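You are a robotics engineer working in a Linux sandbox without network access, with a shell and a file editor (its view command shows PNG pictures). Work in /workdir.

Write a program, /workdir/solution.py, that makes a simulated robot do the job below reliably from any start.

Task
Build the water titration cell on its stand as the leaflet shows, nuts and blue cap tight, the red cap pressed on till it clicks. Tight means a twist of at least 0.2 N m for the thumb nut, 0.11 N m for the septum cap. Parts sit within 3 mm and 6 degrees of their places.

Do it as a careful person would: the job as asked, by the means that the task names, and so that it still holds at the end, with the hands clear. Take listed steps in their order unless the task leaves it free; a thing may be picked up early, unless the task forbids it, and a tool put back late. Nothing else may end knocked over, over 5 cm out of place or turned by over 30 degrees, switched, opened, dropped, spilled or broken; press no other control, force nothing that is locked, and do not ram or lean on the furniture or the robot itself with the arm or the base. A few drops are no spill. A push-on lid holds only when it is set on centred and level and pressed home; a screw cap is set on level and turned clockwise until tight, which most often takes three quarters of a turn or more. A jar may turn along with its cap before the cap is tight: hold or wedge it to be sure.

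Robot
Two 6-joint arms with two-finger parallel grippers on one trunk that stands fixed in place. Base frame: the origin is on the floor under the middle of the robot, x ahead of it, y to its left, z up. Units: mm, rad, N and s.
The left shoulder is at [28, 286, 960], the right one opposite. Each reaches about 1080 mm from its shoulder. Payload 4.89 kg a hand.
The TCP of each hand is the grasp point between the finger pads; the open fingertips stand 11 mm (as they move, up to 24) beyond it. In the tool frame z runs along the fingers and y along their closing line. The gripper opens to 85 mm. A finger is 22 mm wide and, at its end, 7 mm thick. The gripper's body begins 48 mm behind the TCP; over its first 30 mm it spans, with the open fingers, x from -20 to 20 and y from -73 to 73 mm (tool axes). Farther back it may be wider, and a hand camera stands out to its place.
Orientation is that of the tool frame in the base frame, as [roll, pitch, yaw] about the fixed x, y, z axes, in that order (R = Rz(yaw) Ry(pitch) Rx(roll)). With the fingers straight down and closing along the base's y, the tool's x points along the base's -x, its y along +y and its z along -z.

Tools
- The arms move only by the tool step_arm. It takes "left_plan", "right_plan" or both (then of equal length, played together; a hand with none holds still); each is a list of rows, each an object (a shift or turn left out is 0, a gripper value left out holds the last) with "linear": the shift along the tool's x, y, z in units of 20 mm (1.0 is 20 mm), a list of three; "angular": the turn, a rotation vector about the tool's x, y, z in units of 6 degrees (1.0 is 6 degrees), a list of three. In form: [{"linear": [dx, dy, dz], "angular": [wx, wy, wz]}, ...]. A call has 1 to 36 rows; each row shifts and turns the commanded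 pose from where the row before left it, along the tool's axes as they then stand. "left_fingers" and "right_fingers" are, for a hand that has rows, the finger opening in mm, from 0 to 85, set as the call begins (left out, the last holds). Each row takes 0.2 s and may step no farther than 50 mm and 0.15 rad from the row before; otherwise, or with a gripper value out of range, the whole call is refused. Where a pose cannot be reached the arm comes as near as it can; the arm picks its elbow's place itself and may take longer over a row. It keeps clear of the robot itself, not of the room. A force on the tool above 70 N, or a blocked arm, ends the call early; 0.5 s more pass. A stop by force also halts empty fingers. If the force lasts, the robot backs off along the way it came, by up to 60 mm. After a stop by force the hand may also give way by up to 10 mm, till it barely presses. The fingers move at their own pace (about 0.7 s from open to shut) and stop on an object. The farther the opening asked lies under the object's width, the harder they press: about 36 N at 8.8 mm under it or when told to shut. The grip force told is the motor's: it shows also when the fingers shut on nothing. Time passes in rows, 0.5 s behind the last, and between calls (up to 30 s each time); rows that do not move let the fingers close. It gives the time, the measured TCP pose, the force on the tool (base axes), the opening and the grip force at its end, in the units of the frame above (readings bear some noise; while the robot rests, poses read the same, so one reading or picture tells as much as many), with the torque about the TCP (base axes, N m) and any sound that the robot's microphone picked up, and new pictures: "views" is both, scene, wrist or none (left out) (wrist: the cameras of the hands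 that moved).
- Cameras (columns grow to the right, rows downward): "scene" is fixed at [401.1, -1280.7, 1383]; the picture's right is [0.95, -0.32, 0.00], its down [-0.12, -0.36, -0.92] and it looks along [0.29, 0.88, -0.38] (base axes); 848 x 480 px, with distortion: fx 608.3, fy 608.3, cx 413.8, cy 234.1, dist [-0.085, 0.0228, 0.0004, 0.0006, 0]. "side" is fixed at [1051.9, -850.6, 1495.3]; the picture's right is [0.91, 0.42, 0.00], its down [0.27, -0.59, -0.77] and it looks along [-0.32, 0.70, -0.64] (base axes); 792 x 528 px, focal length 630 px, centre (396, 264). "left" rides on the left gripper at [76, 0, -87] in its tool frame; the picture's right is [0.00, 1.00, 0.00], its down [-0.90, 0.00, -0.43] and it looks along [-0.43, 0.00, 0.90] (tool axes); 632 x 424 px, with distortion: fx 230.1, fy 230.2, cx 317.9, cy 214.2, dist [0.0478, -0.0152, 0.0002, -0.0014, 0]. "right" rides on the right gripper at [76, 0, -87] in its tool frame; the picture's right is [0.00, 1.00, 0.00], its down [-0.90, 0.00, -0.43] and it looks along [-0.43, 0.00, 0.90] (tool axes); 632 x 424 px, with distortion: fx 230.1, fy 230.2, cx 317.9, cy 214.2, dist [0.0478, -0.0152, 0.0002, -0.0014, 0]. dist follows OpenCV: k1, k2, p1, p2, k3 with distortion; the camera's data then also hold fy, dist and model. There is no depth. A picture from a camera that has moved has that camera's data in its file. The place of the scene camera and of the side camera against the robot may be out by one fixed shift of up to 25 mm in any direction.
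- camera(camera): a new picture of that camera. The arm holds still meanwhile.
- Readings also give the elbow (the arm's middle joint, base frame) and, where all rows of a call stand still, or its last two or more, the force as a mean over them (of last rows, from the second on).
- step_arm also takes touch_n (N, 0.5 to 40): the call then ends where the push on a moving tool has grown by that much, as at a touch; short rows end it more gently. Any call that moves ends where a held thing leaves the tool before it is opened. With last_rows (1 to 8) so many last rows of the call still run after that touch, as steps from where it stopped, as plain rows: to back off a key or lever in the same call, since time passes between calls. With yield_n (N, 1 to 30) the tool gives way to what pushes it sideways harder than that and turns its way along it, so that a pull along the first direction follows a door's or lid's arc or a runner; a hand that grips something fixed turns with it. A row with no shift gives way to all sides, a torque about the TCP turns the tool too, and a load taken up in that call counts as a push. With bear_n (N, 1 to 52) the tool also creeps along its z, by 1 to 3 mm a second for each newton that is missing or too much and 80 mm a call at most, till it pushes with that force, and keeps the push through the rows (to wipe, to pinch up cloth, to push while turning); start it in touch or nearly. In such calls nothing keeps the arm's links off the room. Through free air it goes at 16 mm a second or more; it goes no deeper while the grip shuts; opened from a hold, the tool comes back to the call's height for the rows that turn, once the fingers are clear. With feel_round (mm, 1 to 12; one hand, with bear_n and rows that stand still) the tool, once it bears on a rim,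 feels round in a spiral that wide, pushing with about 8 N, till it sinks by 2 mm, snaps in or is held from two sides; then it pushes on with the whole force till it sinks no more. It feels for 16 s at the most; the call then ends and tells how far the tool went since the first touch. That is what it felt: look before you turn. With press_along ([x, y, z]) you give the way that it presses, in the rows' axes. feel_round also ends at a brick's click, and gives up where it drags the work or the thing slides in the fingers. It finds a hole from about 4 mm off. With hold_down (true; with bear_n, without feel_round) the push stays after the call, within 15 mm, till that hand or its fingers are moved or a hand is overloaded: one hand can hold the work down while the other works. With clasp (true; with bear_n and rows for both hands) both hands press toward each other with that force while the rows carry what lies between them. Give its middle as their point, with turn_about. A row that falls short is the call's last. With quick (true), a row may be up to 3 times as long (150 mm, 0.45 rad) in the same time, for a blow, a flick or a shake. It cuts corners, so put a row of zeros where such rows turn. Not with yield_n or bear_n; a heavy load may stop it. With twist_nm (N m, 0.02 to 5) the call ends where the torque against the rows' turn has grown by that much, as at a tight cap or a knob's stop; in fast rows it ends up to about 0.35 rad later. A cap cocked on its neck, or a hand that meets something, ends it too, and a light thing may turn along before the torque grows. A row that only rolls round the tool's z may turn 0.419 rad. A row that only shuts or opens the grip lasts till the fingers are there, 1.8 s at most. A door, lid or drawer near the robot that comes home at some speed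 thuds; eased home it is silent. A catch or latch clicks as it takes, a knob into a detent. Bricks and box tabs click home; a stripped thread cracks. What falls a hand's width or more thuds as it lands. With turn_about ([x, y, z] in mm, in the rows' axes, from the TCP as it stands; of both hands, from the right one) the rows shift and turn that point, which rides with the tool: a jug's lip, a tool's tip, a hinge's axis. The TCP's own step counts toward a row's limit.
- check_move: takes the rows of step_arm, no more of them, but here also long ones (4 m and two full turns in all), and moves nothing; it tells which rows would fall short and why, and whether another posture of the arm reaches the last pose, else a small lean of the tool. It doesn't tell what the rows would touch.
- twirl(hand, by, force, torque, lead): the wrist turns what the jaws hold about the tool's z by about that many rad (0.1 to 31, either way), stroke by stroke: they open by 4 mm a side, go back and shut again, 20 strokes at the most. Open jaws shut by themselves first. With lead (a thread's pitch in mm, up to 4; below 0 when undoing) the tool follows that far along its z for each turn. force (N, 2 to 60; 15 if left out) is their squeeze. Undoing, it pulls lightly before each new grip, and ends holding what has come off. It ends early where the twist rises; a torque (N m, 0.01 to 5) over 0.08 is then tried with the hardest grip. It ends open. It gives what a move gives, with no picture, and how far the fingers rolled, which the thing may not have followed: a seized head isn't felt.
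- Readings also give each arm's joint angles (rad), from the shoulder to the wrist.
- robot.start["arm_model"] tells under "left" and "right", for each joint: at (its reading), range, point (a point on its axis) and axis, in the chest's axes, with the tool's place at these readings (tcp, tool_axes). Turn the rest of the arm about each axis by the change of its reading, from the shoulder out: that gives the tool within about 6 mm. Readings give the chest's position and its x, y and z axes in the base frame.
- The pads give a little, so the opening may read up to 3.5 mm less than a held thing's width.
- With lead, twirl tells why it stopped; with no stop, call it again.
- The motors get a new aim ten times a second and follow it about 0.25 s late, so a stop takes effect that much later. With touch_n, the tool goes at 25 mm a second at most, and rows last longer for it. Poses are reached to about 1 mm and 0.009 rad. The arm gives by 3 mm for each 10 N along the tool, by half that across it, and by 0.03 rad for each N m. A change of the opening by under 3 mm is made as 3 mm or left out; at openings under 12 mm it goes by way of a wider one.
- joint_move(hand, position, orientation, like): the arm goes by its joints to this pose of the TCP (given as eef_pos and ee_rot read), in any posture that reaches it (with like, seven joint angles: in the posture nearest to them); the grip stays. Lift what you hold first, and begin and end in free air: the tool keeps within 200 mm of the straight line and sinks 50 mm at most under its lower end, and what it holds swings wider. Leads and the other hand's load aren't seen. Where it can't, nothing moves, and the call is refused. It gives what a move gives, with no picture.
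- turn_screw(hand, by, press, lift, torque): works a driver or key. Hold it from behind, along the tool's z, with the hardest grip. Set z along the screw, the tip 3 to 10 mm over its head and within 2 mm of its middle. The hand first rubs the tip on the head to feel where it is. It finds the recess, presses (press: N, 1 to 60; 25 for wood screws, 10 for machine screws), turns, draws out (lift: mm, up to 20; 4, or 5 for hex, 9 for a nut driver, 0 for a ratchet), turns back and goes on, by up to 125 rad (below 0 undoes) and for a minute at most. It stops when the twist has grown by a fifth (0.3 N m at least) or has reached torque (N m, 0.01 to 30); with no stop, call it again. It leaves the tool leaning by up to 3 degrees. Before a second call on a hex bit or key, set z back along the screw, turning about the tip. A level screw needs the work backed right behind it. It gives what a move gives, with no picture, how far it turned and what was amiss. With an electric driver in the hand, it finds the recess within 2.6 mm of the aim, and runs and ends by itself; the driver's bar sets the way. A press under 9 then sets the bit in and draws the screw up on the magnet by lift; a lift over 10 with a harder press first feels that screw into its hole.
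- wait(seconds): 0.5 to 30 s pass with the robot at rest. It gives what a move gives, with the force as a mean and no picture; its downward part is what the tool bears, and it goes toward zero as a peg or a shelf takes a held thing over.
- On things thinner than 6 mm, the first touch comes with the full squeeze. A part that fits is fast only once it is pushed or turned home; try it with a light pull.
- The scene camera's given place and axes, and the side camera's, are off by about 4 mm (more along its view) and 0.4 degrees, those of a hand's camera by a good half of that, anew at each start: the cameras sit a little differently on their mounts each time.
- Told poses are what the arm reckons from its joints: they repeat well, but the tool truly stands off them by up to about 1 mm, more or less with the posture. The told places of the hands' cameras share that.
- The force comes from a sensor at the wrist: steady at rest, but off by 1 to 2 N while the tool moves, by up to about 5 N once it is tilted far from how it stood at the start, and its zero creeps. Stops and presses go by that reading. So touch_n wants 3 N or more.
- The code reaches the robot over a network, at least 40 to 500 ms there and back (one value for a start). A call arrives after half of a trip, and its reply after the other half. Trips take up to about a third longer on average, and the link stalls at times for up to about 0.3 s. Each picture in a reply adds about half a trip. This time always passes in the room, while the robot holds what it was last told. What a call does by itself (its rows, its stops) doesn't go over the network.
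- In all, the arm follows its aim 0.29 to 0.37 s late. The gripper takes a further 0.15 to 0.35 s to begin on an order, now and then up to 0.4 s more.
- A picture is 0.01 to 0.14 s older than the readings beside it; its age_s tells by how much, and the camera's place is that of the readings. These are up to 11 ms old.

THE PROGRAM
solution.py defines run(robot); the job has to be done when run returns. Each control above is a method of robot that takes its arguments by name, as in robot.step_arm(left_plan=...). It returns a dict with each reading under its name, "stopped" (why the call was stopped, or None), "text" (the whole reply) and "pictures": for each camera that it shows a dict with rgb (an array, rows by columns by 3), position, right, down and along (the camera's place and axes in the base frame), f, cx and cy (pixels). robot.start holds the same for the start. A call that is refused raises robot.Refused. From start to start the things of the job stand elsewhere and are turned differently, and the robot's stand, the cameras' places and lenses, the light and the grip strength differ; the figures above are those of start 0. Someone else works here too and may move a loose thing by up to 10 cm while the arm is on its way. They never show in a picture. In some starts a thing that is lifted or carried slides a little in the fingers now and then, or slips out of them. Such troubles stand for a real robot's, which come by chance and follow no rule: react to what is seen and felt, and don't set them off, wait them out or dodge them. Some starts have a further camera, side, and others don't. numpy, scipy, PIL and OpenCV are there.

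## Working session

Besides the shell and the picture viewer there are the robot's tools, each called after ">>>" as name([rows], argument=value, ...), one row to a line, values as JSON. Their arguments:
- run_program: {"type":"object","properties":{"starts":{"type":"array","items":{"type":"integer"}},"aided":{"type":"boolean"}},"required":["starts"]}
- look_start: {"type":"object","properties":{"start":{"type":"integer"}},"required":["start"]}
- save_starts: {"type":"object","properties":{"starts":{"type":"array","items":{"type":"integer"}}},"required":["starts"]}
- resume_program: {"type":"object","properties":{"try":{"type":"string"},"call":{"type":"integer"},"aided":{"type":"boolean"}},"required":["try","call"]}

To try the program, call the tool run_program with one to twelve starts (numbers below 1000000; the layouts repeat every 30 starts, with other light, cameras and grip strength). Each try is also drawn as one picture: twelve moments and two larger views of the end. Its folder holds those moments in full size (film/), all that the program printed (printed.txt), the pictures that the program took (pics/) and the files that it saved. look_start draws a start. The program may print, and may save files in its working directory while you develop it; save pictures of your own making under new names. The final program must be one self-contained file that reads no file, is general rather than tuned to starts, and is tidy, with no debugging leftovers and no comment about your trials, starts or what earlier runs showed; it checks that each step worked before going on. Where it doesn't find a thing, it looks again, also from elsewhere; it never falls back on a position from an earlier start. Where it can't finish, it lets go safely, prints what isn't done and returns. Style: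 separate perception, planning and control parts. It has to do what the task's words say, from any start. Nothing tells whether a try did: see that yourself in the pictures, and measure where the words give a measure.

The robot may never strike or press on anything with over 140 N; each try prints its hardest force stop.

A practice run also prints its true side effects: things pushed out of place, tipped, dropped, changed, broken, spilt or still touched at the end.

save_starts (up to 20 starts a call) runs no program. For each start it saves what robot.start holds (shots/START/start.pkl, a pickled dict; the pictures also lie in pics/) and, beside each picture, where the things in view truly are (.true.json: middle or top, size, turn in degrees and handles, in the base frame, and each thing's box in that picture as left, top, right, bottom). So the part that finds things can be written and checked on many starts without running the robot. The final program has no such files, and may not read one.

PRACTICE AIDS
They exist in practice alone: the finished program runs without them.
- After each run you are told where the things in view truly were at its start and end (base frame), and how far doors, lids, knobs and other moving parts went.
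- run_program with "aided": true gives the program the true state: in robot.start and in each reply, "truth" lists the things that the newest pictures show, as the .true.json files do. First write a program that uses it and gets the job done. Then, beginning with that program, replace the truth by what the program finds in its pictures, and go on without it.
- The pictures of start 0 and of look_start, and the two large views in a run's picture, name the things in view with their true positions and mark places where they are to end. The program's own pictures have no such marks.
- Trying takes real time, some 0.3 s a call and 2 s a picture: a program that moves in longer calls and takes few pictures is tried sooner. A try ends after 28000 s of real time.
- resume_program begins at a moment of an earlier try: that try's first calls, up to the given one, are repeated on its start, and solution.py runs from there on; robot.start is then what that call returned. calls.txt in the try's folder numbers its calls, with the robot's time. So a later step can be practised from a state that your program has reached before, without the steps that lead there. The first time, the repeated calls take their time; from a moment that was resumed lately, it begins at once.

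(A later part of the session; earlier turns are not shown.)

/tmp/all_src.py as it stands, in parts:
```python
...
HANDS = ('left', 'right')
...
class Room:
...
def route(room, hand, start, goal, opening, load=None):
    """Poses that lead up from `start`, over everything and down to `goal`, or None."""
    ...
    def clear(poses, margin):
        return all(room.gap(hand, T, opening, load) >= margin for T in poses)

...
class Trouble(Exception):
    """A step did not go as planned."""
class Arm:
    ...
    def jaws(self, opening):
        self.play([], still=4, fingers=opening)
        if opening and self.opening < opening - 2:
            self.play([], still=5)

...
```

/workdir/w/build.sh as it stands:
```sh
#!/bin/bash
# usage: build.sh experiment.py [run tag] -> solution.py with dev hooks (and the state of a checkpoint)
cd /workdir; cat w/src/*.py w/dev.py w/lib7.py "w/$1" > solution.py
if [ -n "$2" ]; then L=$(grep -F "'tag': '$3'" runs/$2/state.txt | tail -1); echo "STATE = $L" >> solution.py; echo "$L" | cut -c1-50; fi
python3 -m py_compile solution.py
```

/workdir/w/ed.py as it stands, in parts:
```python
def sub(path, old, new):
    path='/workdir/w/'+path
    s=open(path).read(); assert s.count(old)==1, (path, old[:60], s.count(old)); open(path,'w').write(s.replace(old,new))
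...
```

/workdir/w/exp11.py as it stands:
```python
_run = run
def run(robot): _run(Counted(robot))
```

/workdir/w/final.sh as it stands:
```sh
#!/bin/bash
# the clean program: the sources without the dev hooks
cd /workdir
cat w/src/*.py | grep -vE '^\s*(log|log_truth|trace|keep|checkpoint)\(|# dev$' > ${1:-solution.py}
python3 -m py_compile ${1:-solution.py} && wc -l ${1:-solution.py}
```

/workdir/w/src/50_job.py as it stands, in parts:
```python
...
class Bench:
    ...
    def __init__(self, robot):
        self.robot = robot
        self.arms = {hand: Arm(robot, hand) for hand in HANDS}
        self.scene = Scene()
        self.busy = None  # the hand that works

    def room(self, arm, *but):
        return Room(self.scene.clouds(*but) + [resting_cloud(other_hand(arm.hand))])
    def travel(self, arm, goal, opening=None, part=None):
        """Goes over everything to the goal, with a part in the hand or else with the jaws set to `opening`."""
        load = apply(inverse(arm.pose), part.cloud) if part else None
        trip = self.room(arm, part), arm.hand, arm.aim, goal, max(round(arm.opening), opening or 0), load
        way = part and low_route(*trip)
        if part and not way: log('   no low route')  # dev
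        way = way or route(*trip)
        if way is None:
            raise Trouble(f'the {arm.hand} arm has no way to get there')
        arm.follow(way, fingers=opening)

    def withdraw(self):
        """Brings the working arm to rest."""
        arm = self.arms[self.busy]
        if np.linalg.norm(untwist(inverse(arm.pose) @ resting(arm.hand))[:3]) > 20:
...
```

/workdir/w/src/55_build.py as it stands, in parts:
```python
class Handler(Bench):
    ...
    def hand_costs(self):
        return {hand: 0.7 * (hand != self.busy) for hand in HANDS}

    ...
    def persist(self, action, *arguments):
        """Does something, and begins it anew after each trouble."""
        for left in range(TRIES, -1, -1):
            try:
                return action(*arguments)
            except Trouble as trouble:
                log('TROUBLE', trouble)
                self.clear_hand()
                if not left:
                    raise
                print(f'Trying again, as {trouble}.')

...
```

```bash
cd /workdir/w; cat ed.py; python3 - <<'E'
from ed import *
sub('src/50_job.py', """        way = way or route(*trip)
        if way is None:
            raise Trouble(f'the {arm.hand} arm has no way to get there')
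""", """        way = way or route(*trip)
        if way is None and opening and opening < arm.opening - 3:
            arm.jaws(opening)
            way = route(*trip[:4], opening)
        if way is None:
            self.setbacks[arm.hand] += 1
            raise Trouble(f'the {arm.hand} arm has no way to get there')
""")
sub('src/50_job.py', """        self.busy = None  # the hand that works
""", """        self.busy = None  # the hand that works
        self.setbacks = collections.Counter()  # how often each arm found no way during the present step
""")
sub('src/55_build.py', "return {hand: 0.7 * (hand != self.busy) for hand in HANDS}", "return {hand: 0.7 * (hand != self.busy) + 3 * self.setbacks[hand] for hand in HANDS}")
sub('src/55_build.py', '''        """Does something, and begins it anew after each trouble."""
''', '''        """Does something, and begins it anew after each trouble."""
        self.setbacks.clear()
''')
E
./build.sh exp11.py 038_start620 done12; grep -n "done12" /workdir/runs/038_start620/log.txt; sed -n 830,834p /workdir/runs/038_start620/calls.txt | cut -c1-200
```

```text
def sub(path, old, new):
    path='/workdir/w/'+path
    s=open(path).read(); assert s.count(old)==1, (path, old[:60], s.count(old)); open(path,'w').write(s.replace(old,new))
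def span(path, a, b, new):
    path='/workdir/w/'+path
    s=open(path).read(); assert s.count(a)==1, (path,a,s.count(a)); i=s.index(a); j=s.index(b,i) if b else len(s)
    open(path,'w').write(s[:i]+new+s[j:])
{'tag': 'done12', 'call': 832, 'things': [{'kind':
1064:== checkpoint done12 call 832 cpu 102
830 1734.4 s step_arm
831 1735.7 s step_arm
832 1737.4 s step_arm
833 1742.7 s step_arm
834 1747.6 s step_arm
```

>>> resume_program(try="038_start620", call=832)

```text
start 620: the program ran to its end; ended at 1930 s after 88 calls; force stops 0; side effects: none; picture: runs/039_start620/film.png
truly, at the start (base frame, mm): titration cell middle [831.0, 270.0, 780.0], turned -80.0 degrees; cell stirrer middle [603.0, 33.0, 745.0], turned -171.0 degrees; seal ring middle [838.0, 492.0, 744.0], turned 172.0 degrees; cell cover middle [583.0, 286.0, 752.0], turned 72.0 degrees; septum middle [795.0, -233.0, 771.0], turned -82.0 degrees; electrode bush middle [540.0, -127.0, 752.0], turned 58.0 degrees; bored stopper middle [910.0, 62.0, 751.0], turned -7.0 degrees; indicator electrode middle [840.0, -203.0, 794.0], turned -82.0 degrees; drain tube middle [845.0, -249.0, 788.0], turned -82.0 degrees; generator electrode middle [916.0, 173.0, 783.0], turned 57.0 degrees; drying tube middle [623.0, -8.0, 751.0], turned 15.0 degrees; thumb nut middle [676.0, 8.0, 747.0], turned -154.0 degrees; thumb nut middle [917.0, -114.0, 747.0], turned -145.0 degrees; septum cap middle [673.0, -150.0, 750.0], turned 59.0 degrees; drying tube cap middle [658.0, -338.0, 746.0], turned 61.0 degrees
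truly, at the end (base frame, mm): titration cell middle [770.0, 71.0, 806.0], turned -96.0 degrees; cell stirrer middle [771.0, 73.0, 775.0], turned -94.0 degrees; seal ring middle [771.0, 70.0, 846.0], turned 140.0 degrees; cell cover middle [771.0, 70.0, 862.0], turned -90.0 degrees; septum middle [750.0, 90.0, 875.0], turned -62.0 degrees; electrode bush middle [792.0, 49.0, 872.0], turned 90.0 degrees; bored stopper middle [750.0, 50.0, 873.0], turned -9.0 degrees; indicator electrode middle [792.0, 50.0, 867.0], turned -50.0 degrees; drain tube middle [751.0, 50.0, 858.0], turned -21.0 degrees; generator electrode middle [791.0, 90.0, 857.0], turned 12.0 degrees; drying tube middle [791.0, 91.0, 917.0], turned -27.0 degrees; thumb nut middle [800.0, -2.0, 868.0], turned -116.0 degrees; thumb nut middle [800.0, 142.0, 868.0], turned -124.0 degrees; septum cap middle [750.0, 91.0, 876.0], turned 120.0 degrees; drying tube cap middle [791.0, 91.0, 951.0], turned 90.0 degrees
The cell is built.
```

```bash
cd /workdir/w; ./final.sh; cp -r src bak/src_040; cp ../solution.py clean_040.py; ./final.sh /tmp/clean.py && python3 unused.py; awk 'length>120' /tmp/clean.py; grep -nE "log\(|trace\(|keep\(|checkpoint|restore|open\(|pickle" ../solution.py
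```

```text
2257 solution.py
2257 /tmp/clean.py
local guesses_in_holder {'area', 'views'}
def run
local edges {'eye'}
undefined set()
424:            r, g, b = np.log((self.rgb + 8) / (self.camera.neutral + 8)).transpose(2, 0, 1)
434:                contrast = np.log((light + 8) / (8.0 + (np.minimum(wide, close) if colour == 'white' else wide)))
```

>>> run_program(starts=[632,633,634,635,636,637,638,639,640,641,642,643])

```text
start 632: the program ran to its end; ended at 1785 s after 839 calls; force stops 0; side effects: none; picture: runs/040_start632/film.png
truly, at the start (base frame, mm): titration cell middle [907.0, 165.0, 780.0], turned -128.0 degrees; cell stirrer middle [612.0, 85.0, 745.0], turned -175.0 degrees; seal ring middle [898.0, 346.0, 744.0], turned -1.0 degrees; cell cover middle [700.0, 281.0, 752.0], turned 119.0 degrees; septum middle [866.0, -381.0, 771.0], turned -74.0 degrees; electrode bush middle [618.0, -7.0, 752.0], turned 53.0 degrees; bored stopper middle [702.0, 11.0, 751.0], turned 163.0 degrees; indicator electrode middle [905.0, -346.0, 794.0], turned -74.0 degrees; drain tube middle [917.0, -391.0, 788.0], turned -74.0 degrees; generator electrode middle [710.0, -242.0, 783.0], turned 137.0 degrees; drying tube middle [733.0, -337.0, 775.0], turned 98.0 degrees; thumb nut middle [683.0, -56.0, 747.0], turned -10.0 degrees; thumb nut middle [703.0, -135.0, 747.0], turned 140.0 degrees; septum cap middle [625.0, -139.0, 750.0], turned -55.0 degrees; drying tube cap middle [660.0, -205.0, 746.0], turned 167.0 degrees; electrode holder middle [876.0, -330.0, 755.0], turned -74.0 degrees
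truly, at the end (base frame, mm): titration cell middle [820.0, -30.0, 806.0], turned -143.0 degrees; cell stirrer middle [819.0, -31.0, 775.0], turned 89.0 degrees; seal ring middle [819.0, -30.0, 846.0], turned -32.0 degrees; cell cover middle [821.0, -30.0, 862.0], turned -90.0 degrees; septum middle [800.0, -10.0, 875.0], turned -60.0 degrees; electrode bush middle [841.0, -51.0, 872.0], turned 37.0 degrees; bored stopper middle [800.0, -50.0, 873.0], turned -150.0 degrees; indicator electrode middle [842.0, -51.0, 867.0], turned -58.0 degrees; drain tube middle [800.0, -50.0, 858.0], turned -15.0 degrees; generator electrode middle [841.0, -10.0, 857.0], turned 109.0 degrees; drying tube middle [841.0, -10.0, 917.0], turned 113.0 degrees; thumb nut middle [850.0, -102.0, 868.0], turned 24.0 degrees; thumb nut middle [850.0, 42.0, 868.0], turned -172.0 degrees; septum cap middle [800.0, -10.0, 876.0], turned -21.0 degrees; drying tube cap middle [841.0, -10.0, 951.0], turned 164.0 degrees
Trying again, as the bush is not in the jaws.
The cell is built.

start 633: the program ran to its end; ended at 2156 s after 1038 calls; force stops 0; side effects: none; picture: runs/040_start633/film.png
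truly, at the start (base frame, mm): titration cell middle [953.0, 161.0, 780.0], turned 144.0 degrees; cell stirrer middle [782.0, 190.0, 745.0], turned -163.0 degrees; seal ring middle [852.0, 386.0, 744.0], turned 130.0 degrees; cell cover middle [659.0, 304.0, 752.0], turned 61.0 degrees; septum middle [800.0, -221.0, 771.0], turned -101.0 degrees; electrode bush middle [730.0, -287.0, 752.0], turned -145.0 degrees; bored stopper middle [798.0, -306.0, 751.0], turned -14.0 degrees; indicator electrode middle [852.0, -207.0, 794.0], turned -101.0 degrees; drain tube middle [842.0, -253.0, 788.0], turned -101.0 degrees; generator electrode middle [713.0, 11.0, 783.0], turned 63.0 degrees; drying tube middle [731.0, -55.0, 775.0], turned -17.0 degrees; thumb nut middle [918.0, -336.0, 747.0], turned -92.0 degrees; thumb nut middle [628.0, -297.0, 747.0], turned -131.0 degrees; septum cap middle [694.0, -143.0, 750.0], turned -70.0 degrees; drying tube cap middle [971.0, -64.0, 746.0], turned 130.0 degrees; electrode holder middle [832.0, -180.0, 755.0], turned -101.0 degrees
truly, at the end (base frame, mm): titration cell middle [820.0, 70.0, 806.0], turned 145.0 degrees; cell stirrer middle [804.0, 70.0, 775.0], turned -86.0 degrees; seal ring middle [820.0, 70.0, 846.0], turned 116.0 degrees; cell cover middle [820.0, 69.0, 862.0], turned -90.0 degrees; septum middle [799.0, 90.0, 875.0], turned -75.0 degrees; electrode bush middle [841.0, 49.0, 872.0], turned -112.0 degrees; bored stopper middle [800.0, 48.0, 873.0], turned 30.0 degrees; indicator electrode middle [841.0, 50.0, 867.0], turned -71.0 degrees; drain tube middle [799.0, 48.0, 858.0], turned -41.0 degrees; generator electrode middle [840.0, 90.0, 857.0], turned 32.0 degrees; drying tube middle [840.0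, 90.0, 917.0], turned -2.0 degrees; thumb nut middle [850.0, 142.0, 868.0], turned -34.0 degrees; thumb nut middle [850.0, -2.0, 868.0], turned -81.0 degrees; septum cap middle [799.0, 90.0, 876.0], turned -14.0 degrees; drying tube cap middle [840.0, 90.0, 951.0], turned 144.0 degrees
The cell is built.

start 634: the program ran to its end; ended at 1776 s after 920 calls; force stops 0; side effects: none; picture: runs/040_start634/film.png
truly, at the start (base frame, mm): titration cell middle [827.0, 87.0, 780.0], turned 67.0 degrees; cell stirrer middle [586.0, -216.0, 745.0], turned 78.0 degrees; seal ring middle [821.0, 283.0, 744.0], turned 160.0 degrees; cell cover middle [564.0, 232.0, 752.0], turned -39.0 degrees; septum middle [694.0, -334.0, 771.0], turned -98.0 degrees; electrode bush middle [614.0, 0.0, 752.0], turned -34.0 degrees; bored stopper middle [623.0, -104.0, 751.0], turned 75.0 degrees; indicator electrode middle [744.0, -318.0, 794.0], turned -98.0 degrees; drain tube middle [737.0, -364.0, 788.0], turned -98.0 degrees; generator electrode middle [697.0, -448.0, 783.0], turned -125.0 degrees; drying tube middle [495.0, -278.0, 775.0], turned 54.0 degrees; thumb nut middle [904.0, -226.0, 747.0], turned 63.0 degrees; thumb nut middle [592.0, -429.0, 747.0], turned -75.0 degrees; septum cap middle [596.0, -280.0, 750.0], turned 24.0 degrees; drying tube cap middle [521.0, -72.0, 746.0], turned -106.0 degrees; electrode holder middle [724.0, -292.0, 755.0], turned -98.0 degrees
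truly, at the end (base frame, mm): titration cell middle [720.0, -31.0, 806.0], turned 35.0 degrees; cell stirrer middle [736.0, -31.0, 775.0], turned 89.0 degrees; seal ring middle [720.0, -31.0, 846.0], turned 129.0 degrees; cell cover middle [719.0, -30.0, 862.0], turned -90.0 degrees; septum middle [699.0, -10.0, 875.0], turned -83.0 degrees; electrode bush middle [740.0, -50.0, 873.0], turned -49.0 degrees; bored stopper middle [699.0, -50.0, 873.0], turned 151.0 degrees; indicator electrode middle [740.0, -50.0, 867.0], turned -84.0 degrees; drain tube middle [699.0, -50.0, 858.0], turned -38.0 degrees; generator electrode middle [740.0, -9.0, 857.0], turned -54.0 degrees; drying tube middle [740.0, -9.0, 917.0], turned 73.0 degrees; thumb nut middle [750.0, 42.0, 868.0], turned 132.0 degrees; thumb nut middle [750.0, -102.0, 868.0], turned -42.0 degrees; septum cap middle [699.0, -9.0, 876.0], turned 70.0 degrees; drying tube cap middle [740.0, -9.0, 951.0], turned -121.0 degrees
Trying again, as the blue cap is not where it was.
The cell is built.

start 635: the program ran to its end; ended at 1945 s after 920 calls; force stops 0; side effects: none; picture: runs/040_start635/film.png
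truly, at the start (base frame, mm): titration cell middle [929.0, 79.0, 780.0], turned 132.0 degrees; cell stirrer middle [741.0, -157.0, 745.0], turned -50.0 degrees; seal ring middle [905.0, 262.0, 744.0], turned 78.0 degrees; cell cover middle [669.0, 313.0, 752.0], turned -129.0 degrees; septum middle [817.0, -339.0, 771.0], turned -83.0 degrees; electrode bush middle [587.0, -66.0, 752.0], turned -138.0 degrees; bored stopper middle [646.0, -244.0, 751.0], turned -178.0 degrees; indicator electrode middle [862.0, -310.0, 794.0], turned -83.0 degrees; drain tube middle [866.0, -356.0, 788.0], turned -83.0 degrees; generator electrode middle [869.0, -445.0, 783.0], turned -80.0 degrees; drying tube middle [638.0, -386.0, 775.0], turned -134.0 degrees; thumb nut middle [929.0, -201.0, 747.0], turned -106.0 degrees; thumb nut middle [1043.0, -274.0, 747.0], turned 83.0 degrees; septum cap middle [667.0, -21.0, 750.0], turned -143.0 degrees; drying tube cap middle [690.0, -242.0, 746.0], turned 146.0 degrees; electrode holder middle [835.0, -291.0, 755.0], turned -83.0 degrees
truly, at the end (base frame, mm): titration cell middle [820.0, -30.0, 806.0], turned 117.0 degrees; cell stirrer middle [817.0, -30.0, 775.0], turned -106.0 degrees; seal ring middle [820.0, -31.0, 846.0], turned 48.0 degrees; cell cover middle [820.0, -30.0, 862.0], turned -90.0 degrees; septum middle [799.0, -10.0, 875.0], turned -59.0 degrees; electrode bush middle [841.0, -50.0, 872.0], turned -144.0 degrees; bored stopper middle [800.0, -50.0, 873.0], turned -103.0 degrees; indicator electrode middle [841.0, -50.0, 867.0], turned -67.0 degrees; drain tube middle [799.0, -50.0, 858.0], turned -22.0 degrees; generator electrode middle [841.0, -10.0, 857.0], turned -90.0 degrees; drying tube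 middle [841.0, -10.0, 917.0], turned -108.0 degrees; thumb nut middle [850.0, -102.0, 868.0], turned -63.0 degrees; thumb nut middle [850.0, 42.0, 868.0], turned 123.0 degrees; septum cap middle [799.0, -9.0, 876.0], turned -105.0 degrees; drying tube cap middle [841.0, -10.0, 951.0], turned 161.0 degrees
Trying again, as the right arm did not get through: stopped in row 10 (right hand): the held thing left the tool; the commanded pose is now the measured one.
The cell is built.

start 636: the program ran to its end; ended at 2187 s after 915 calls; force stops 0; side effects: none; picture: runs/040_start636/film.png
truly, at the start (base frame, mm): titration cell middle [905.0, 217.0, 780.0], turned -88.0 degrees; cell stirrer middle [884.0, 121.0, 745.0], turned 85.0 degrees; seal ring middle [974.0, 444.0, 744.0], turned 173.0 degrees; cell cover middle [654.0, 335.0, 752.0], turned 130.0 degrees; septum middle [707.0, -249.0, 771.0], turned -103.0 degrees; electrode bush middle [844.0, -47.0, 752.0], turned -150.0 degrees; bored stopper middle [582.0, -225.0, 751.0], turned -131.0 degrees; indicator electrode middle [759.0, -237.0, 794.0], turned -103.0 degrees; drain tube middle [747.0, -282.0, 788.0], turned -103.0 degrees; generator electrode middle [578.0, -74.0, 783.0], turned 51.0 degrees; drying tube middle [919.0, -173.0, 775.0], turned 134.0 degrees; thumb nut middle [583.0, -5.0, 747.0], turned 166.0 degrees; thumb nut middle [654.0, 119.0, 747.0], turned -133.0 degrees; septum cap middle [564.0, 188.0, 750.0], turned -25.0 degrees; drying tube cap middle [574.0, -166.0, 746.0], turned -56.0 degrees; electrode holder middle [741.0, -209.0, 755.0], turned -103.0 degrees
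truly, at the end (base frame, mm): titration cell middle [770.0, 70.0, 806.0], turned -88.0 degrees; cell stirrer middle [785.0, 70.0, 775.0], turned 99.0 degrees; seal ring middle [770.0, 71.0, 846.0], turned 159.0 degrees; cell cover middle [771.0, 70.0, 862.0], turned -90.0 degrees; septum middle [750.0, 91.0, 875.0], turned -75.0 degrees; electrode bush middle [791.0, 50.0, 872.0], turned 150.0 degrees; bored stopper middle [750.0, 50.0, 873.0], turned 67.0 degrees; indicator electrode middle [792.0, 50.0, 867.0], turned -73.0 degrees; drain tube middle [750.0, 50.0, 858.0], turned -45.0 degrees; generator electrode middle [791.0, 90.0, 857.0], turned 36.0 degrees; drying tube middle [791.0, 90.0, 917.0], turned 164.0 degrees; thumb nut middle [800.0, -2.0, 868.0], turned -135.0 degrees; thumb nut middle [800.0, 142.0, 868.0], turned -102.0 degrees; septum cap middle [750.0, 91.0, 876.0], turned 1.0 degrees; drying tube cap middle [791.0, 90.0, 951.0], turned -41.0 degrees
Trying again, as the red cap is not where it was.
The cell is built.

start 637: the program ran to its end; ended at 2060 s after 967 calls; force stops 0; side effects: none; picture: runs/040_start637/film.png
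truly, at the start (base frame, mm): titration cell middle [864.0, 142.0, 780.0], turned 16.0 degrees; cell stirrer middle [645.0, -53.0, 745.0], turned 55.0 degrees; seal ring middle [778.0, 323.0, 744.0], turned -45.0 degrees; cell cover middle [648.0, 90.0, 752.0], turned 92.0 degrees; septum middle [830.0, -354.0, 771.0], turned -112.0 degrees; electrode bush middle [805.0, 53.0, 751.0], turned 171.0 degrees; bored stopper middle [736.0, -421.0, 751.0], turned 17.0 degrees; indicator electrode middle [884.0, -351.0, 794.0], turned -112.0 degrees; drain tube middle [865.0, -393.0, 788.0], turned -112.0 degrees; generator electrode middle [935.0, -15.0, 783.0], turned -101.0 degrees; drying tube middle [848.0, -459.0, 775.0], turned -59.0 degrees; thumb nut middle [794.0, -529.0, 747.0], turned 169.0 degrees; thumb nut middle [634.0, -171.0, 747.0], turned -105.0 degrees; septum cap middle [943.0, -78.0, 750.0], turned -153.0 degrees; drying tube cap middle [794.0, -478.0, 746.0], turned -152.0 degrees
truly, at the end (base frame, mm): titration cell middle [820.0, -80.0, 806.0], turned 32.0 degrees; cell stirrer middle [823.0, -83.0, 775.0], turned 82.0 degrees; seal ring middle [820.0, -79.0, 846.0], turned -44.0 degrees; cell cover middle [821.0, -80.0, 862.0], turned -90.0 degrees; septum middle [800.0, -60.0, 875.0], turned -90.0 degrees; electrode bush middle [841.0, -100.0, 873.0], turned 164.0 degrees; bored stopper middle [801.0, -100.0, 873.0], turned 108.0 degrees; indicator electrode middle [842.0, -100.0, 867.0], turned -89.0 degrees; drain tube middle [800.0, -101.0, 858.0], turned -41.0 degrees; generator electrode middle [841.0, -60.0, 857.0], turned -54.0 degrees; drying tube middle [841.0, -60.0, 917.0], turned -29.0 degrees; thumb nut middle [850.0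, -8.0, 868.0], turned -117.0 degrees; thumb nut middle [850.0, -152.0, 868.0], turned -62.0 degrees; septum cap middle [800.0, -60.0, 876.0], turned -153.0 degrees; drying tube cap middle [841.0, -60.0, 951.0], turned -121.0 degrees
Trying again, as the bush is not where it was.
The cell is built.

start 638: the program ran to its end; ended at 2470 s after 1158 calls; force stops 0; side effects: none; picture: runs/040_start638/film.png
truly, at the start (base frame, mm): titration cell middle [912.0, 288.0, 780.0], turned 113.0 degrees; cell stirrer middle [624.0, 29.0, 745.0], turned -134.0 degrees; seal ring middle [970.0, 479.0, 744.0], turned 110.0 degrees; cell cover middle [742.0, 320.0, 752.0], turned 70.0 degrees; septum middle [816.0, -241.0, 771.0], turned -90.0 degrees; electrode bush middle [938.0, 29.0, 752.0], turned -175.0 degrees; bored stopper middle [880.0, -74.0, 751.0], turned -24.0 degrees; indicator electrode middle [864.0, -218.0, 794.0], turned -90.0 degrees; drain tube middle [863.0, -264.0, 788.0], turned -90.0 degrees; generator electrode middle [635.0, -355.0, 783.0], turned 33.0 degrees; drying tube middle [858.0, -323.0, 775.0], turned 55.0 degrees; thumb nut middle [951.0, 89.0, 747.0], turned -172.0 degrees; thumb nut middle [673.0, 37.0, 747.0], turned -136.0 degrees; septum cap middle [661.0, -140.0, 750.0], turned -164.0 degrees; drying tube cap middle [645.0, -15.0, 746.0], turned -175.0 degrees
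truly, at the end (base frame, mm): titration cell middle [820.0, 70.0, 806.0], turned 97.0 degrees; cell stirrer middle [806.0, 74.0, 775.0], turned 99.0 degrees; seal ring middle [821.0, 70.0, 846.0], turned 106.0 degrees; cell cover middle [820.0, 69.0, 862.0], turned -90.0 degrees; septum middle [799.0, 90.0, 875.0], turned -60.0 degrees; electrode bush middle [841.0, 49.0, 872.0], turned -180.0 degrees; bored stopper middle [800.0, 49.0, 873.0], turned -24.0 degrees; indicator electrode middle [841.0, 48.0, 867.0], turned -61.0 degrees; drain tube middle [799.0, 49.0, 858.0], turned -31.0 degrees; generator electrode middle [840.0, 90.0, 857.0], turned 17.0 degrees; drying tube middle [840.0, 90.0, 917.0], turned 85.0 degrees; thumb nut middle [850.0, 142.0, 868.0], turned 56.0 degrees; thumb nut middle [850.0, -2.0, 868.0], turned -99.0 degrees; septum cap middle [799.0, 90.0, 876.0], turned -104.0 degrees; drying tube cap middle [840.0, 90.0, 951.0], turned -160.0 degrees
The cell is built.

start 639: the program ran to its end; ended at 1777 s after 728 calls; force stops 0; side effects: none; picture: runs/040_start639/film.png
truly, at the start (base frame, mm): titration cell middle [839.0, 168.0, 780.0], turned 51.0 degrees; cell stirrer middle [564.0, -107.0, 745.0], turned 110.0 degrees; seal ring middle [883.0, 403.0, 744.0], turned -168.0 degrees; cell cover middle [656.0, 356.0, 752.0], turned 112.0 degrees; septum middle [742.0, -336.0, 771.0], turned -90.0 degrees; electrode bush middle [753.0, 121.0, 752.0], turned 176.0 degrees; bored stopper middle [562.0, -291.0, 751.0], turned -135.0 degrees; indicator electrode middle [789.0, -313.0, 794.0], turned -90.0 degrees; drain tube middle [788.0, -359.0, 788.0], turned -90.0 degrees; generator electrode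 middle [644.0, -32.0, 783.0], turned -139.0 degrees; drying tube middle [629.0, -85.0, 775.0], turned -129.0 degrees; thumb nut middle [909.0, -79.0, 747.0], turned -27.0 degrees; thumb nut middle [656.0, -262.0, 747.0], turned -41.0 degrees; septum cap middle [564.0, -174.0, 750.0], turned -120.0 degrees; drying tube cap middle [657.0, -438.0, 746.0], turned -84.0 degrees; electrode holder middle [765.0, -290.0, 755.0], turned -90.0 degrees
truly, at the end (base frame, mm): titration cell middle [770.0, -30.0, 806.0], turned 36.0 degrees; cell stirrer middle [766.0, -27.0, 775.0], turned -86.0 degrees; seal ring middle [770.0, -31.0, 846.0], turned 161.0 degrees; cell cover middle [770.0, -30.0, 862.0], turned -90.0 degrees; septum middle [749.0, -10.0, 875.0], turned -76.0 degrees; electrode bush middle [791.0, -51.0, 872.0], turned -120.0 degrees; bored stopper middle [750.0, -51.0, 873.0], turned -60.0 degrees; indicator electrode middle [791.0, -51.0, 867.0], turned -75.0 degrees; drain tube middle [749.0, -51.0, 858.0], turned -30.0 degrees; generator electrode middle [790.0, -10.0, 857.0], turned -123.0 degrees; drying tube middle [790.0, -10.0, 917.0], turned -129.0 degrees; thumb nut middle [800.0, 42.0, 868.0], turned -6.0 degrees; thumb nut middle [800.0, -102.0, 868.0], turned 2.0 degrees; septum cap middle [749.0, -10.0, 876.0], turned -75.0 degrees; drying tube cap middle [790.0, -10.0, 951.0], turned -54.0 degrees
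Trying again, as the cover is not in the jaws.
The cell is built.

start 640: the program ran to its end; ended at 1878 s after 983 calls; force stops 0; side effects: none; picture: runs/040_start640/film.png
truly, at the start (base frame, mm): titration cell middle [792.0, 223.0, 780.0], turned -87.0 degrees; cell stirrer middle [560.0, -155.0, 745.0], turned 44.0 degrees; seal ring middle [818.0, 359.0, 744.0], turned 8.0 degrees; cell cover middle [622.0, 171.0, 752.0], turned -117.0 degrees; septum middle [840.0, -371.0, 771.0], turned -81.0 degrees; electrode bush middle [631.0, -139.0, 752.0], turned 172.0 degrees; bored stopper middle [656.0, -233.0, 751.0], turned 114.0 degrees; indicator electrode middle [884.0, -340.0, 794.0], turned -81.0 degrees; drain tube middle [890.0, -386.0, 788.0], turned -81.0 degrees; generator electrode middle [717.0, -204.0, 783.0], turned 124.0 degrees; drying tube middle [635.0, -369.0, 775.0], turned -147.0 degrees; thumb nut middle [849.0, -175.0, 747.0], turned 117.0 degrees; thumb nut middle [616.0, -88.0, 747.0], turned -17.0 degrees; septum cap middle [552.0, -10.0, 750.0], turned -34.0 degrees; drying tube cap middle [575.0, -297.0, 746.0], turned 87.0 degrees
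truly, at the end (base frame, mm): titration cell middle [770.0, -30.0, 806.0], turned -106.0 degrees; cell stirrer middle [781.0, -22.0, 775.0], turned -74.0 degrees; seal ring middle [769.0, -31.0, 846.0], turned -22.0 degrees; cell cover middle [770.0, -30.0, 862.0], turned -90.0 degrees; septum middle [749.0, -9.0, 875.0], turned -66.0 degrees; electrode bush middle [791.0, -50.0, 872.0], turned 174.0 degrees; bored stopper middle [750.0, -50.0, 873.0], turned -172.0 degrees; indicator electrode middle [791.0, -50.0, 867.0], turned -64.0 degrees; drain tube middle [749.0, -50.0, 858.0], turned -20.0 degrees; generator electrode middle [790.0, -10.0, 857.0], turned 167.0 degrees; drying tube middle [790.0, -10.0, 917.0], turned -117.0 degrees; thumb nut middle [800.0, 42.0, 868.0], turned 176.0 degrees; thumb nut middle [800.0, -102.0, 868.0], turned 27.0 degrees; septum cap middle [749.0, -9.0, 876.0], turned 16.0 degrees; drying tube cap middle [790.0, -10.0, 951.0], turned 102.0 degrees
Trying again, as the blue cap is not where it was.
The cell is built.

start 641: the program ran to its end; ended at 1720 s after 782 calls; force stops 0; side effects: none; picture: runs/040_start641/film.png
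truly, at the start (base frame, mm): titration cell middle [830.0, 157.0, 780.0], turned -58.0 degrees; cell stirrer middle [548.0, 13.0, 745.0], turned -160.0 degrees; seal ring middle [714.0, 418.0, 744.0], turned 125.0 degrees; cell cover middle [634.0, 244.0, 752.0], turned -179.0 degrees; septum middle [719.0, -294.0, 771.0], turned -86.0 degrees; electrode bush middle [827.0, -305.0, 752.0], turned 43.0 degrees; bored stopper middle [567.0, -26.0, 751.0], turned -56.0 degrees; indicator electrode middle [765.0, -268.0, 794.0], turned -86.0 degrees; drain tube middle [767.0, -315.0, 788.0], turned -86.0 degrees; generator electrode middle [645.0, -209.0, 783.0], turned -10.0 degrees; drying tube middle [550.0, -266.0, 775.0], turned -68.0 degrees; thumb nut middle [609.0, -390.0, 747.0], turned 141.0 degrees; thumb nut middle [859.0, 4.0, 747.0], turned 41.0 degrees; septum cap middle [690.0, -116.0, 750.0], turned 67.0 degrees; drying tube cap middle [646.0, -304.0, 746.0], turned -23.0 degrees; electrode holder middle [740.0, -247.0, 755.0], turned -86.0 degrees
truly, at the end (base frame, mm): titration cell middle [719.0, 19.0, 806.0], turned -72.0 degrees; cell stirrer middle [719.0, 12.0, 775.0], turned 118.0 degrees; seal ring middle [719.0, 19.0, 846.0], turned 89.0 degrees; cell cover middle [720.0, 19.0, 862.0], turned -90.0 degrees; septum middle [699.0, 40.0, 875.0], turned -60.0 degrees; electrode bush middle [741.0, -1.0, 872.0], turned 59.0 degrees; bored stopper middle [699.0, -1.0, 873.0], turned -10.0 degrees; indicator electrode middle [741.0, -1.0, 867.0], turned -71.0 degrees; drain tube middle [699.0, -1.0, 858.0], turned -26.0 degrees; generator electrode middle [740.0, 40.0, 857.0], turned 34.0 degrees; drying tube middle [740.0, 39.0, 917.0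], turned -39.0 degrees; thumb nut middle [750.0, -52.0, 868.0], turned -153.0 degrees; thumb nut middle [750.0, 92.0, 868.0], turned 109.0 degrees; septum cap middle [699.0, 40.0, 876.0], turned 58.0 degrees; drying tube cap middle [740.0, 39.0, 951.0], turned 8.0 degrees
Trying again, as the left arm did not get through: stopped in row 5 (left hand): the held thing left the tool; the commanded pose is now the measured one.
Trying again, as the left arm did not get through: stopped in row 11 (left hand): the held thing left the tool; the commanded pose is now the measured one.
The cell is built.

start 642: the program ran to its end; ended at 1603 s after 747 calls; force stops 0; side effects: none; picture: runs/040_start642/film.png
truly, at the start (base frame, mm): titration cell middle [681.0, 70.0, 780.0], turned -149.0 degrees; cell stirrer middle [823.0, 198.0, 745.0], turned -125.0 degrees; seal ring middle [788.0, 340.0, 744.0], turned 58.0 degrees; cell cover middle [568.0, 290.0, 752.0], turned -144.0 degrees; septum middle [792.0, -349.0, 771.0], turned -80.0 degrees; electrode bush middle [806.0, -101.0, 752.0], turned 129.0 degrees; bored stopper middle [552.0, -119.0, 751.0], turned 96.0 degrees; indicator electrode middle [835.0, -318.0, 794.0], turned -80.0 degrees; drain tube middle [842.0, -364.0, 788.0], turned -80.0 degrees; generator electrode middle [704.0, -400.0, 783.0], turned -119.0 degrees; drying tube middle [592.0, -301.0, 775.0], turned 1.0 degrees; thumb nut middle [552.0, -46.0, 747.0], turned -28.0 degrees; thumb nut middle [510.0, 72.0, 747.0], turned -102.0 degrees; septum cap middle [518.0, -216.0, 750.0], turned 119.0 degrees; drying tube cap middle [579.0, -387.0, 746.0], turned -144.0 degrees; electrode holder middle [808.0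, -300.0, 755.0], turned -80.0 degrees
truly, at the end (base frame, mm): titration cell middle [721.0, -80.0, 806.0], turned -164.0 degrees; cell stirrer middle [719.0, -79.0, 775.0], turned 91.0 degrees; seal ring middle [720.0, -81.0, 846.0], turned 28.0 degrees; cell cover middle [720.0, -79.0, 862.0], turned -90.0 degrees; septum middle [699.0, -59.0, 875.0], turned -61.0 degrees; electrode bush middle [741.0, -100.0, 873.0], turned -31.0 degrees; bored stopper middle [700.0, -100.0, 873.0], turned 154.0 degrees; indicator electrode middle [741.0, -100.0, 867.0], turned -64.0 degrees; drain tube middle [700.0, -100.0, 858.0], turned -16.0 degrees; generator electrode middle [740.0, -59.0, 857.0], turned -59.0 degrees; drying tube middle [741.0, -59.0, 917.0], turned 17.0 degrees; thumb nut middle [750.0, -8.0, 868.0], turned 13.0 degrees; thumb nut middle [750.0, -152.0, 868.0], turned -90.0 degrees; septum cap middle [699.0, -59.0, 876.0], turned 165.0 degrees; drying tube cap middle [741.0, -59.0, 951.0], turned -114.0 degrees
The cell is built.

start 643: the program ran to its end; ended at 2093 s after 1098 calls; force stops 0; side effects: none; picture: runs/040_start643/film.png
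truly, at the start (base frame, mm): titration cell middle [874.0, 294.0, 780.0], turned 152.0 degrees; cell stirrer middle [690.0, 44.0, 745.0], turned -59.0 degrees; seal ring middle [855.0, 499.0, 744.0], turned -90.0 degrees; cell cover middle [688.0, 264.0, 752.0], turned -67.0 degrees; septum middle [725.0, -247.0, 771.0], turned -96.0 degrees; electrode bush middle [625.0, 126.0, 752.0], turned 7.0 degrees; bored stopper middle [932.0, -301.0, 751.0], turned -13.0 degrees; indicator electrode middle [775.0, -230.0, 794.0], turned -96.0 degrees; drain tube middle [769.0, -276.0, 788.0], turned -96.0 degrees; generator electrode middle [940.0, -95.0, 783.0], turned -45.0 degrees; drying tube middle [867.0, -80.0, 751.0], turned 179.0 degrees; thumb nut middle [680.0, 121.0, 747.0], turned -30.0 degrees; thumb nut middle [1042.0, -194.0, 747.0], turned 65.0 degrees; septum cap middle [623.0, -100.0, 750.0], turned -71.0 degrees; drying tube cap middle [852.0, -237.0, 746.0], turned -25.0 degrees; electrode holder middle [753.0, -204.0, 755.0], turned -96.0 degrees
truly, at the end (base frame, mm): titration cell middle [821.0, 70.0, 806.0], turned 137.0 degrees; cell stirrer middle [817.0, 75.0, 775.0], turned -120.0 degrees; seal ring middle [820.0, 69.0, 846.0], turned -121.0 degrees; cell cover middle [821.0, 70.0, 862.0], turned -90.0 degrees; septum middle [800.0, 91.0, 875.0], turned -75.0 degrees; electrode bush middle [841.0, 49.0, 872.0], turned 89.0 degrees; bored stopper middle [800.0, 51.0, 873.0], turned 60.0 degrees; indicator electrode middle [841.0, 49.0, 867.0], turned -74.0 degrees; drain tube middle [800.0, 51.0, 858.0], turned -37.0 degrees; generator electrode middle [842.0, 91.0, 857.0], turned 6.0 degrees; drying tube middle [841.0, 91.0, 917.0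], turned -65.0 degrees; thumb nut middle [850.0, 142.0, 868.0], turned -14.0 degrees; thumb nut middle [850.0, -2.0, 868.0], turned 115.0 degrees; septum cap middle [800.0, 91.0, 876.0], turned -11.0 degrees; drying tube cap middle [841.0, 91.0, 951.0], turned 20.0 degrees
Trying again, as the bush is not in the jaws.
The cell is built.
```

```bash
cd /workdir; ls; ls w | tr '\n' ' '; echo; ls start0/pics; ls runs/040_start633 runs/040_start633/film; ls runs/040_start633/pics | wc -l
```

```text
__pycache__
pics
runs
shots
solution.py
start0
w
a.png aim.py b.png bak build.sh cam.py clean_032.py clean_040.py dev.py ed.py exp1.py exp10.py exp11.py exp12.py exp13.py exp14.py exp15.py exp16.py exp2.py exp3.py exp4.py exp5.py exp6.py exp7.py exp8.py exp9.py final.sh kin_test.py lib0.py lib7.py mounts.pkl off.py rz.py scene0.png scene1.png scene2.png scene3.png scene4.png show.py side.py sol_031.py src stand_rough.pkl sum.sh t1.py t10.py t11.py t12.py t13.py t14.py t15.py t16.py t17.py t18.py t19.py t2.py t20.py t21.py t22.py t23.py t24.py t25.py t26.py t27.py t28.py t3.py t30.py t31.py t32.py t33.py t34.py t35.py t36.py t37.py t38.py t39.py t4.py t40.py t41.py t42.py t43.py t43b.py t44.py t45.py t46.py t47.py t48.py t49.py t5.py t50.py t51.py t52.py t53.py t54.py t6.py t7.py t8.py t9.py truth.py unused.py 
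000_left.json
000_left.png
000_right.json
000_right.png
000_scene.json
000_scene.png
000_side.json
000_side.png
runs/040_start633:
calls.txt
film
film.png
pics
printed.txt
solution.py

runs/040_start633/film:
00_0s.png
01_87s.png
02_129s.png
03_208s.png
04_359s.png
05_498s.png
06_756s.png
07_985s.png
08_1216s.png
09_1497s.png
10_1751s.png
11_2156s.png
108
```

View /workdir/runs/040_start633/film.png

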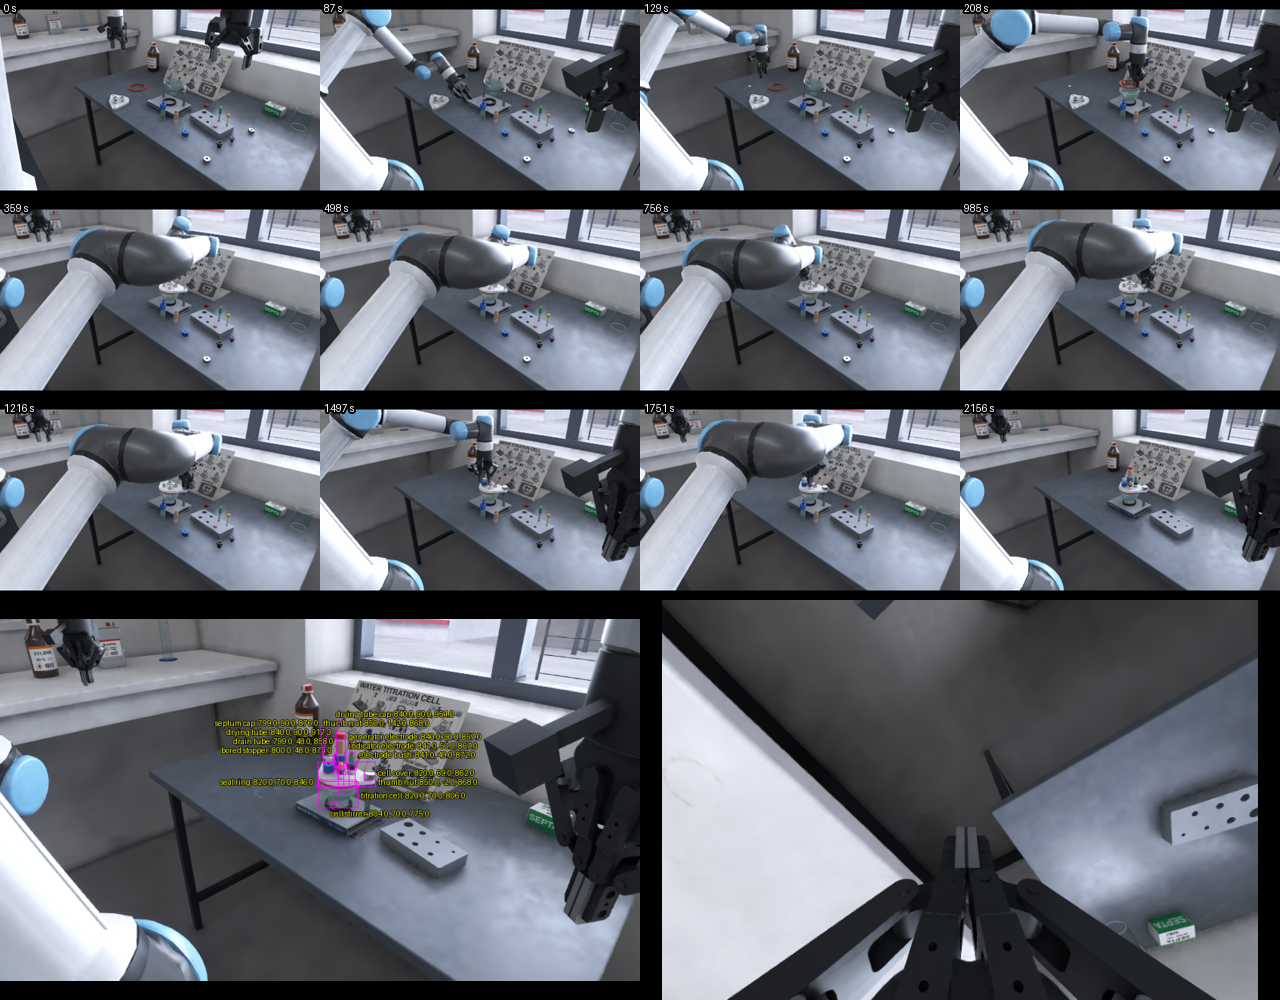

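```bash
cd /workdir; ls pics | head -30; ls runs | sed 's/_start.*//' | uniq -c | tr '\n' ' '; grep -il "leaflet" w/exp*.py w/t*.py | tr '\n' ' '; cat w/exp11.py; cat w/dev.py
```

```text
      1 003       1 004       1 005       1 006       1 007       1 008       1 009       1 010       3 011       3 012      12 013       3 014       2 015       2 016       3 017       4 018       4 019      12 020       6 021      12 022       1 023       1 024       1 025       1 026       1 027       1 028      12 029       1 030      12 031      12 032      12 033       1 034       1 035       1 036       1 037      12 038       1 039      12 040 w/exp2.py w/t14.py w/t15.py w/t16.py w/t25.py w/t41.py w/t43.py w/t43b.py w/t44.py w/t45.py w/t48.py _run = run
def run(robot): _run(Counted(robot))


import pickle, time, base64, zlib
np.set_printoptions(precision=2, suppress=True, linewidth=200, legacy='1.25' if np.__version__ >= '2' else False)
LOG = open('log.txt', 'w')
SHOT = [0]
CALLS = [0]
STATE = None
T0 = time.process_time()
def log(*a): print(*a, file=LOG, flush=True)
class Counted:
    def __init__(self, robot):
        self._r = robot; self.start = robot.start; self.Refused = robot.Refused
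        if STATE is not None:
            self.start = dict(robot.start); self.start['pictures'] = {h: robot.camera(camera=h)['pictures'][h] for h in HANDS}
    def __getattr__(self, name):
        def call(**kw):
            r = getattr(self._r, name)(**kw); CALLS[0] += 1
            if 'truth' in r: Counted.truth = r['truth']
            return r
        return call
def trace(arm, options):
    r = arm.reply; extra = [l for l in r['text'].split('\n') if l and not l.startswith(('left', 'right', 'chest', 'time_s', 'stopped', 'pictures'))]
    opt = {k.split('_')[-1] if 'fingers' in k else k: np.round(v, 2).tolist() for k, v in options.items()}
    log(f"   #{CALLS[0]} {r['time_s']:.0f}s {arm.hand[0]}", arm.pose[:3, 3].round(1), 'off', (arm.pose[:3, 3] - arm.aim[:3, 3]).round(1), 'F', arm.force.round(1), 'T', arm.torque, 'w', arm.opening, r[arm.hand + '_grip_force'], opt or '', (r['stopped'] or '').split(';')[0].replace('the force on the tool changed by as much as was asked', 'touch')[:160], extra or '')
def keep(arm, picture):
    SHOT[0] += 1
    p = dict(picture); p['png'] = cv2.imencode('.png', p.pop('rgb'))[1]
    with open('views.pkl', 'ab') as f: pickle.dump(dict(n=SHOT[0], hand=arm.hand, picture=p, tool=arm.pose, opening=arm.opening, mount=arm.camera.mount.copy(), neutral=arm.camera.neutral, time=arm.reply['time_s'], things=[(t.kind, t.pose, t.fitted, t.in_hand) for t in JOB[0].scene.things()]), f)
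    log('   shot', SHOT[0])
JOB = [None]
def checkpoint(job, tag):
    sc = job.scene
    st = dict(tag=tag, call=CALLS[0], things=[{k: v for k, v in t.__dict__.items() if k != 'shape'} for t in (sc.stand, sc.leaflet, sc.holder, *sc.parts)], busy=job.busy,
              arms={h: (a.aim, a.camera.mount, a.camera.neutral, a.pads is not None) for h, a in job.arms.items()})
    def plain(x):
        if isinstance(x, np.ndarray): return {'nd': x.tolist()}
        if isinstance(x, dict): return {k: plain(v) for k, v in x.items()}
        if isinstance(x, (list, tuple)): return [plain(v) for v in x]
        return x.item() if isinstance(x, np.generic) else x
    with open('state.txt', 'a') as f: f.write(repr(plain(st)) + '\n')
    log('== checkpoint', tag, 'call', CALLS[0], f'cpu {time.process_time() - T0:.0f}')
def restore(job):
    JOB[0] = job
    if STATE is None: return False
    def rich(x):
        if isinstance(x, dict): return np.array(x['nd']) if 'nd' in x else {k: rich(v) for k, v in x.items()}
        return [rich(v) for v in x] if isinstance(x, list) else x
    st = rich(STATE); sc = job.scene; CALLS[0] = st['call']; job.busy = st['busy']
    for t, d in zip((sc.stand, sc.leaflet, sc.holder, *sc.parts), st['things']): t.__dict__.update(d)
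    for h, (aim, mount, neutral, pads) in st['arms'].items():
        a = job.arms[h]; a.aim, a.camera.mount, a.camera.neutral = aim, mount, neutral
        if pads: a.pads = (pad_shape(85), np.eye(4), [], np.zeros(6))
    return True

TRUE_NAMES = {'cell': 'titration cell', 'stirrer': 'cell stirrer', 'seal ring': 'seal ring', 'cover': 'cell cover', 'septum': 'septum', 'bush': 'electrode bush', 'stopper': 'bored stopper', 'indicator': 'indicator electrode', 'drain': 'drain tube', 'generator': 'generator electrode', 'drying tube': 'drying tube', 'nut': 'thumb nut', 'blue cap': 'septum cap', 'red cap': 'drying tube cap'}
def log_truth(shape, T, axes=np.eye(3)):
    kind = next(k for k, s in SHAPES.items() if s is shape); m = apply(T, shape.middle)
    ts = [t for t in getattr(Counted, 'truth', []) if t.get('name') == TRUE_NAMES[kind]]
    if ts:
        t = min(ts, key=lambda t: np.linalg.norm(np.array(t['centre']) - m))
        log('   TRUE', kind, ((np.array(t['centre']) - m) @ axes).round(1), 'tilt', t.get('tilt'))
def resume(job):
    for step in STEPS * (not job.scene['cell'].fitted):
        job.persist(job.prepare, step)
    for step in STEPS[job.scene.fitted_count():]:
        job.persist(job.fit, step)
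```

View /workdir/start0/pics/000_side.png

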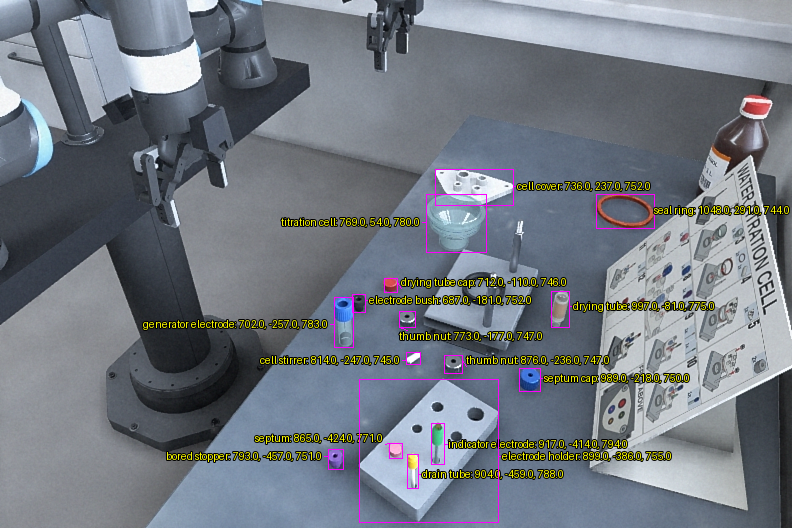

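```bash
cd /workdir; for r in runs/00[3-6]*; do echo $r; ls $r | tr '\n' ' '; ls $r/pics 2>/dev/null | wc -l; done; cat w/exp2.py | head -60; grep -l -i "stirrer" w/exp*.py w/t*.py | tr '\n' ' '
```

```text
runs/003_start27
pics 8
runs/004_start0
calls.txt film film.png pics printed.txt shots.pkl solution.py 24
runs/005_start0
calls.txt film film.png pics printed.txt shots.pkl solution.py 26
runs/006_start26
calls.txt film film.png pics printed.txt shots.pkl solution.py 28
def run(robot):
    b=Bot(robot)
    b.go('left',[450,450,1100],tool())
    h='right'
    b.go(h,[800,0,1050],tool(30,50,30))
    r=b.snap(h,'x')
    L=[t for t in r['truth'] if t['name']=='leaflet'][0]; print(L)
    az=L['yaw']+90
    c=np.array(L['centre']); A=Rz(np.radians(az)); t=np.radians(26)
    n=A@[-np.cos(t),0,np.sin(t)]; u=A@[np.sin(t),0,np.cos(t)]; l=A@[0,1,0]
    R=tool(az,55,az)
    for v in (75,0,-60):
        for w in ((-130,0,130) if v!=0 else (130,0,-130)):
            for d in range(135,260,5):
                cam=c+u*v+l*w+n*d
                p=cam-R@[76,0,-87]
                if ik(h,p,R)[1]<810: break
            print(d)
            b.go(h,p,R); b.snap(h,'l')
    b.save()
w/exp14.py w/t10.py w/t14.py w/t15.py w/t20.py w/t21.py w/t22.py w/t25.py w/t27.py w/t28.py w/t34.py w/t41.py 
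```

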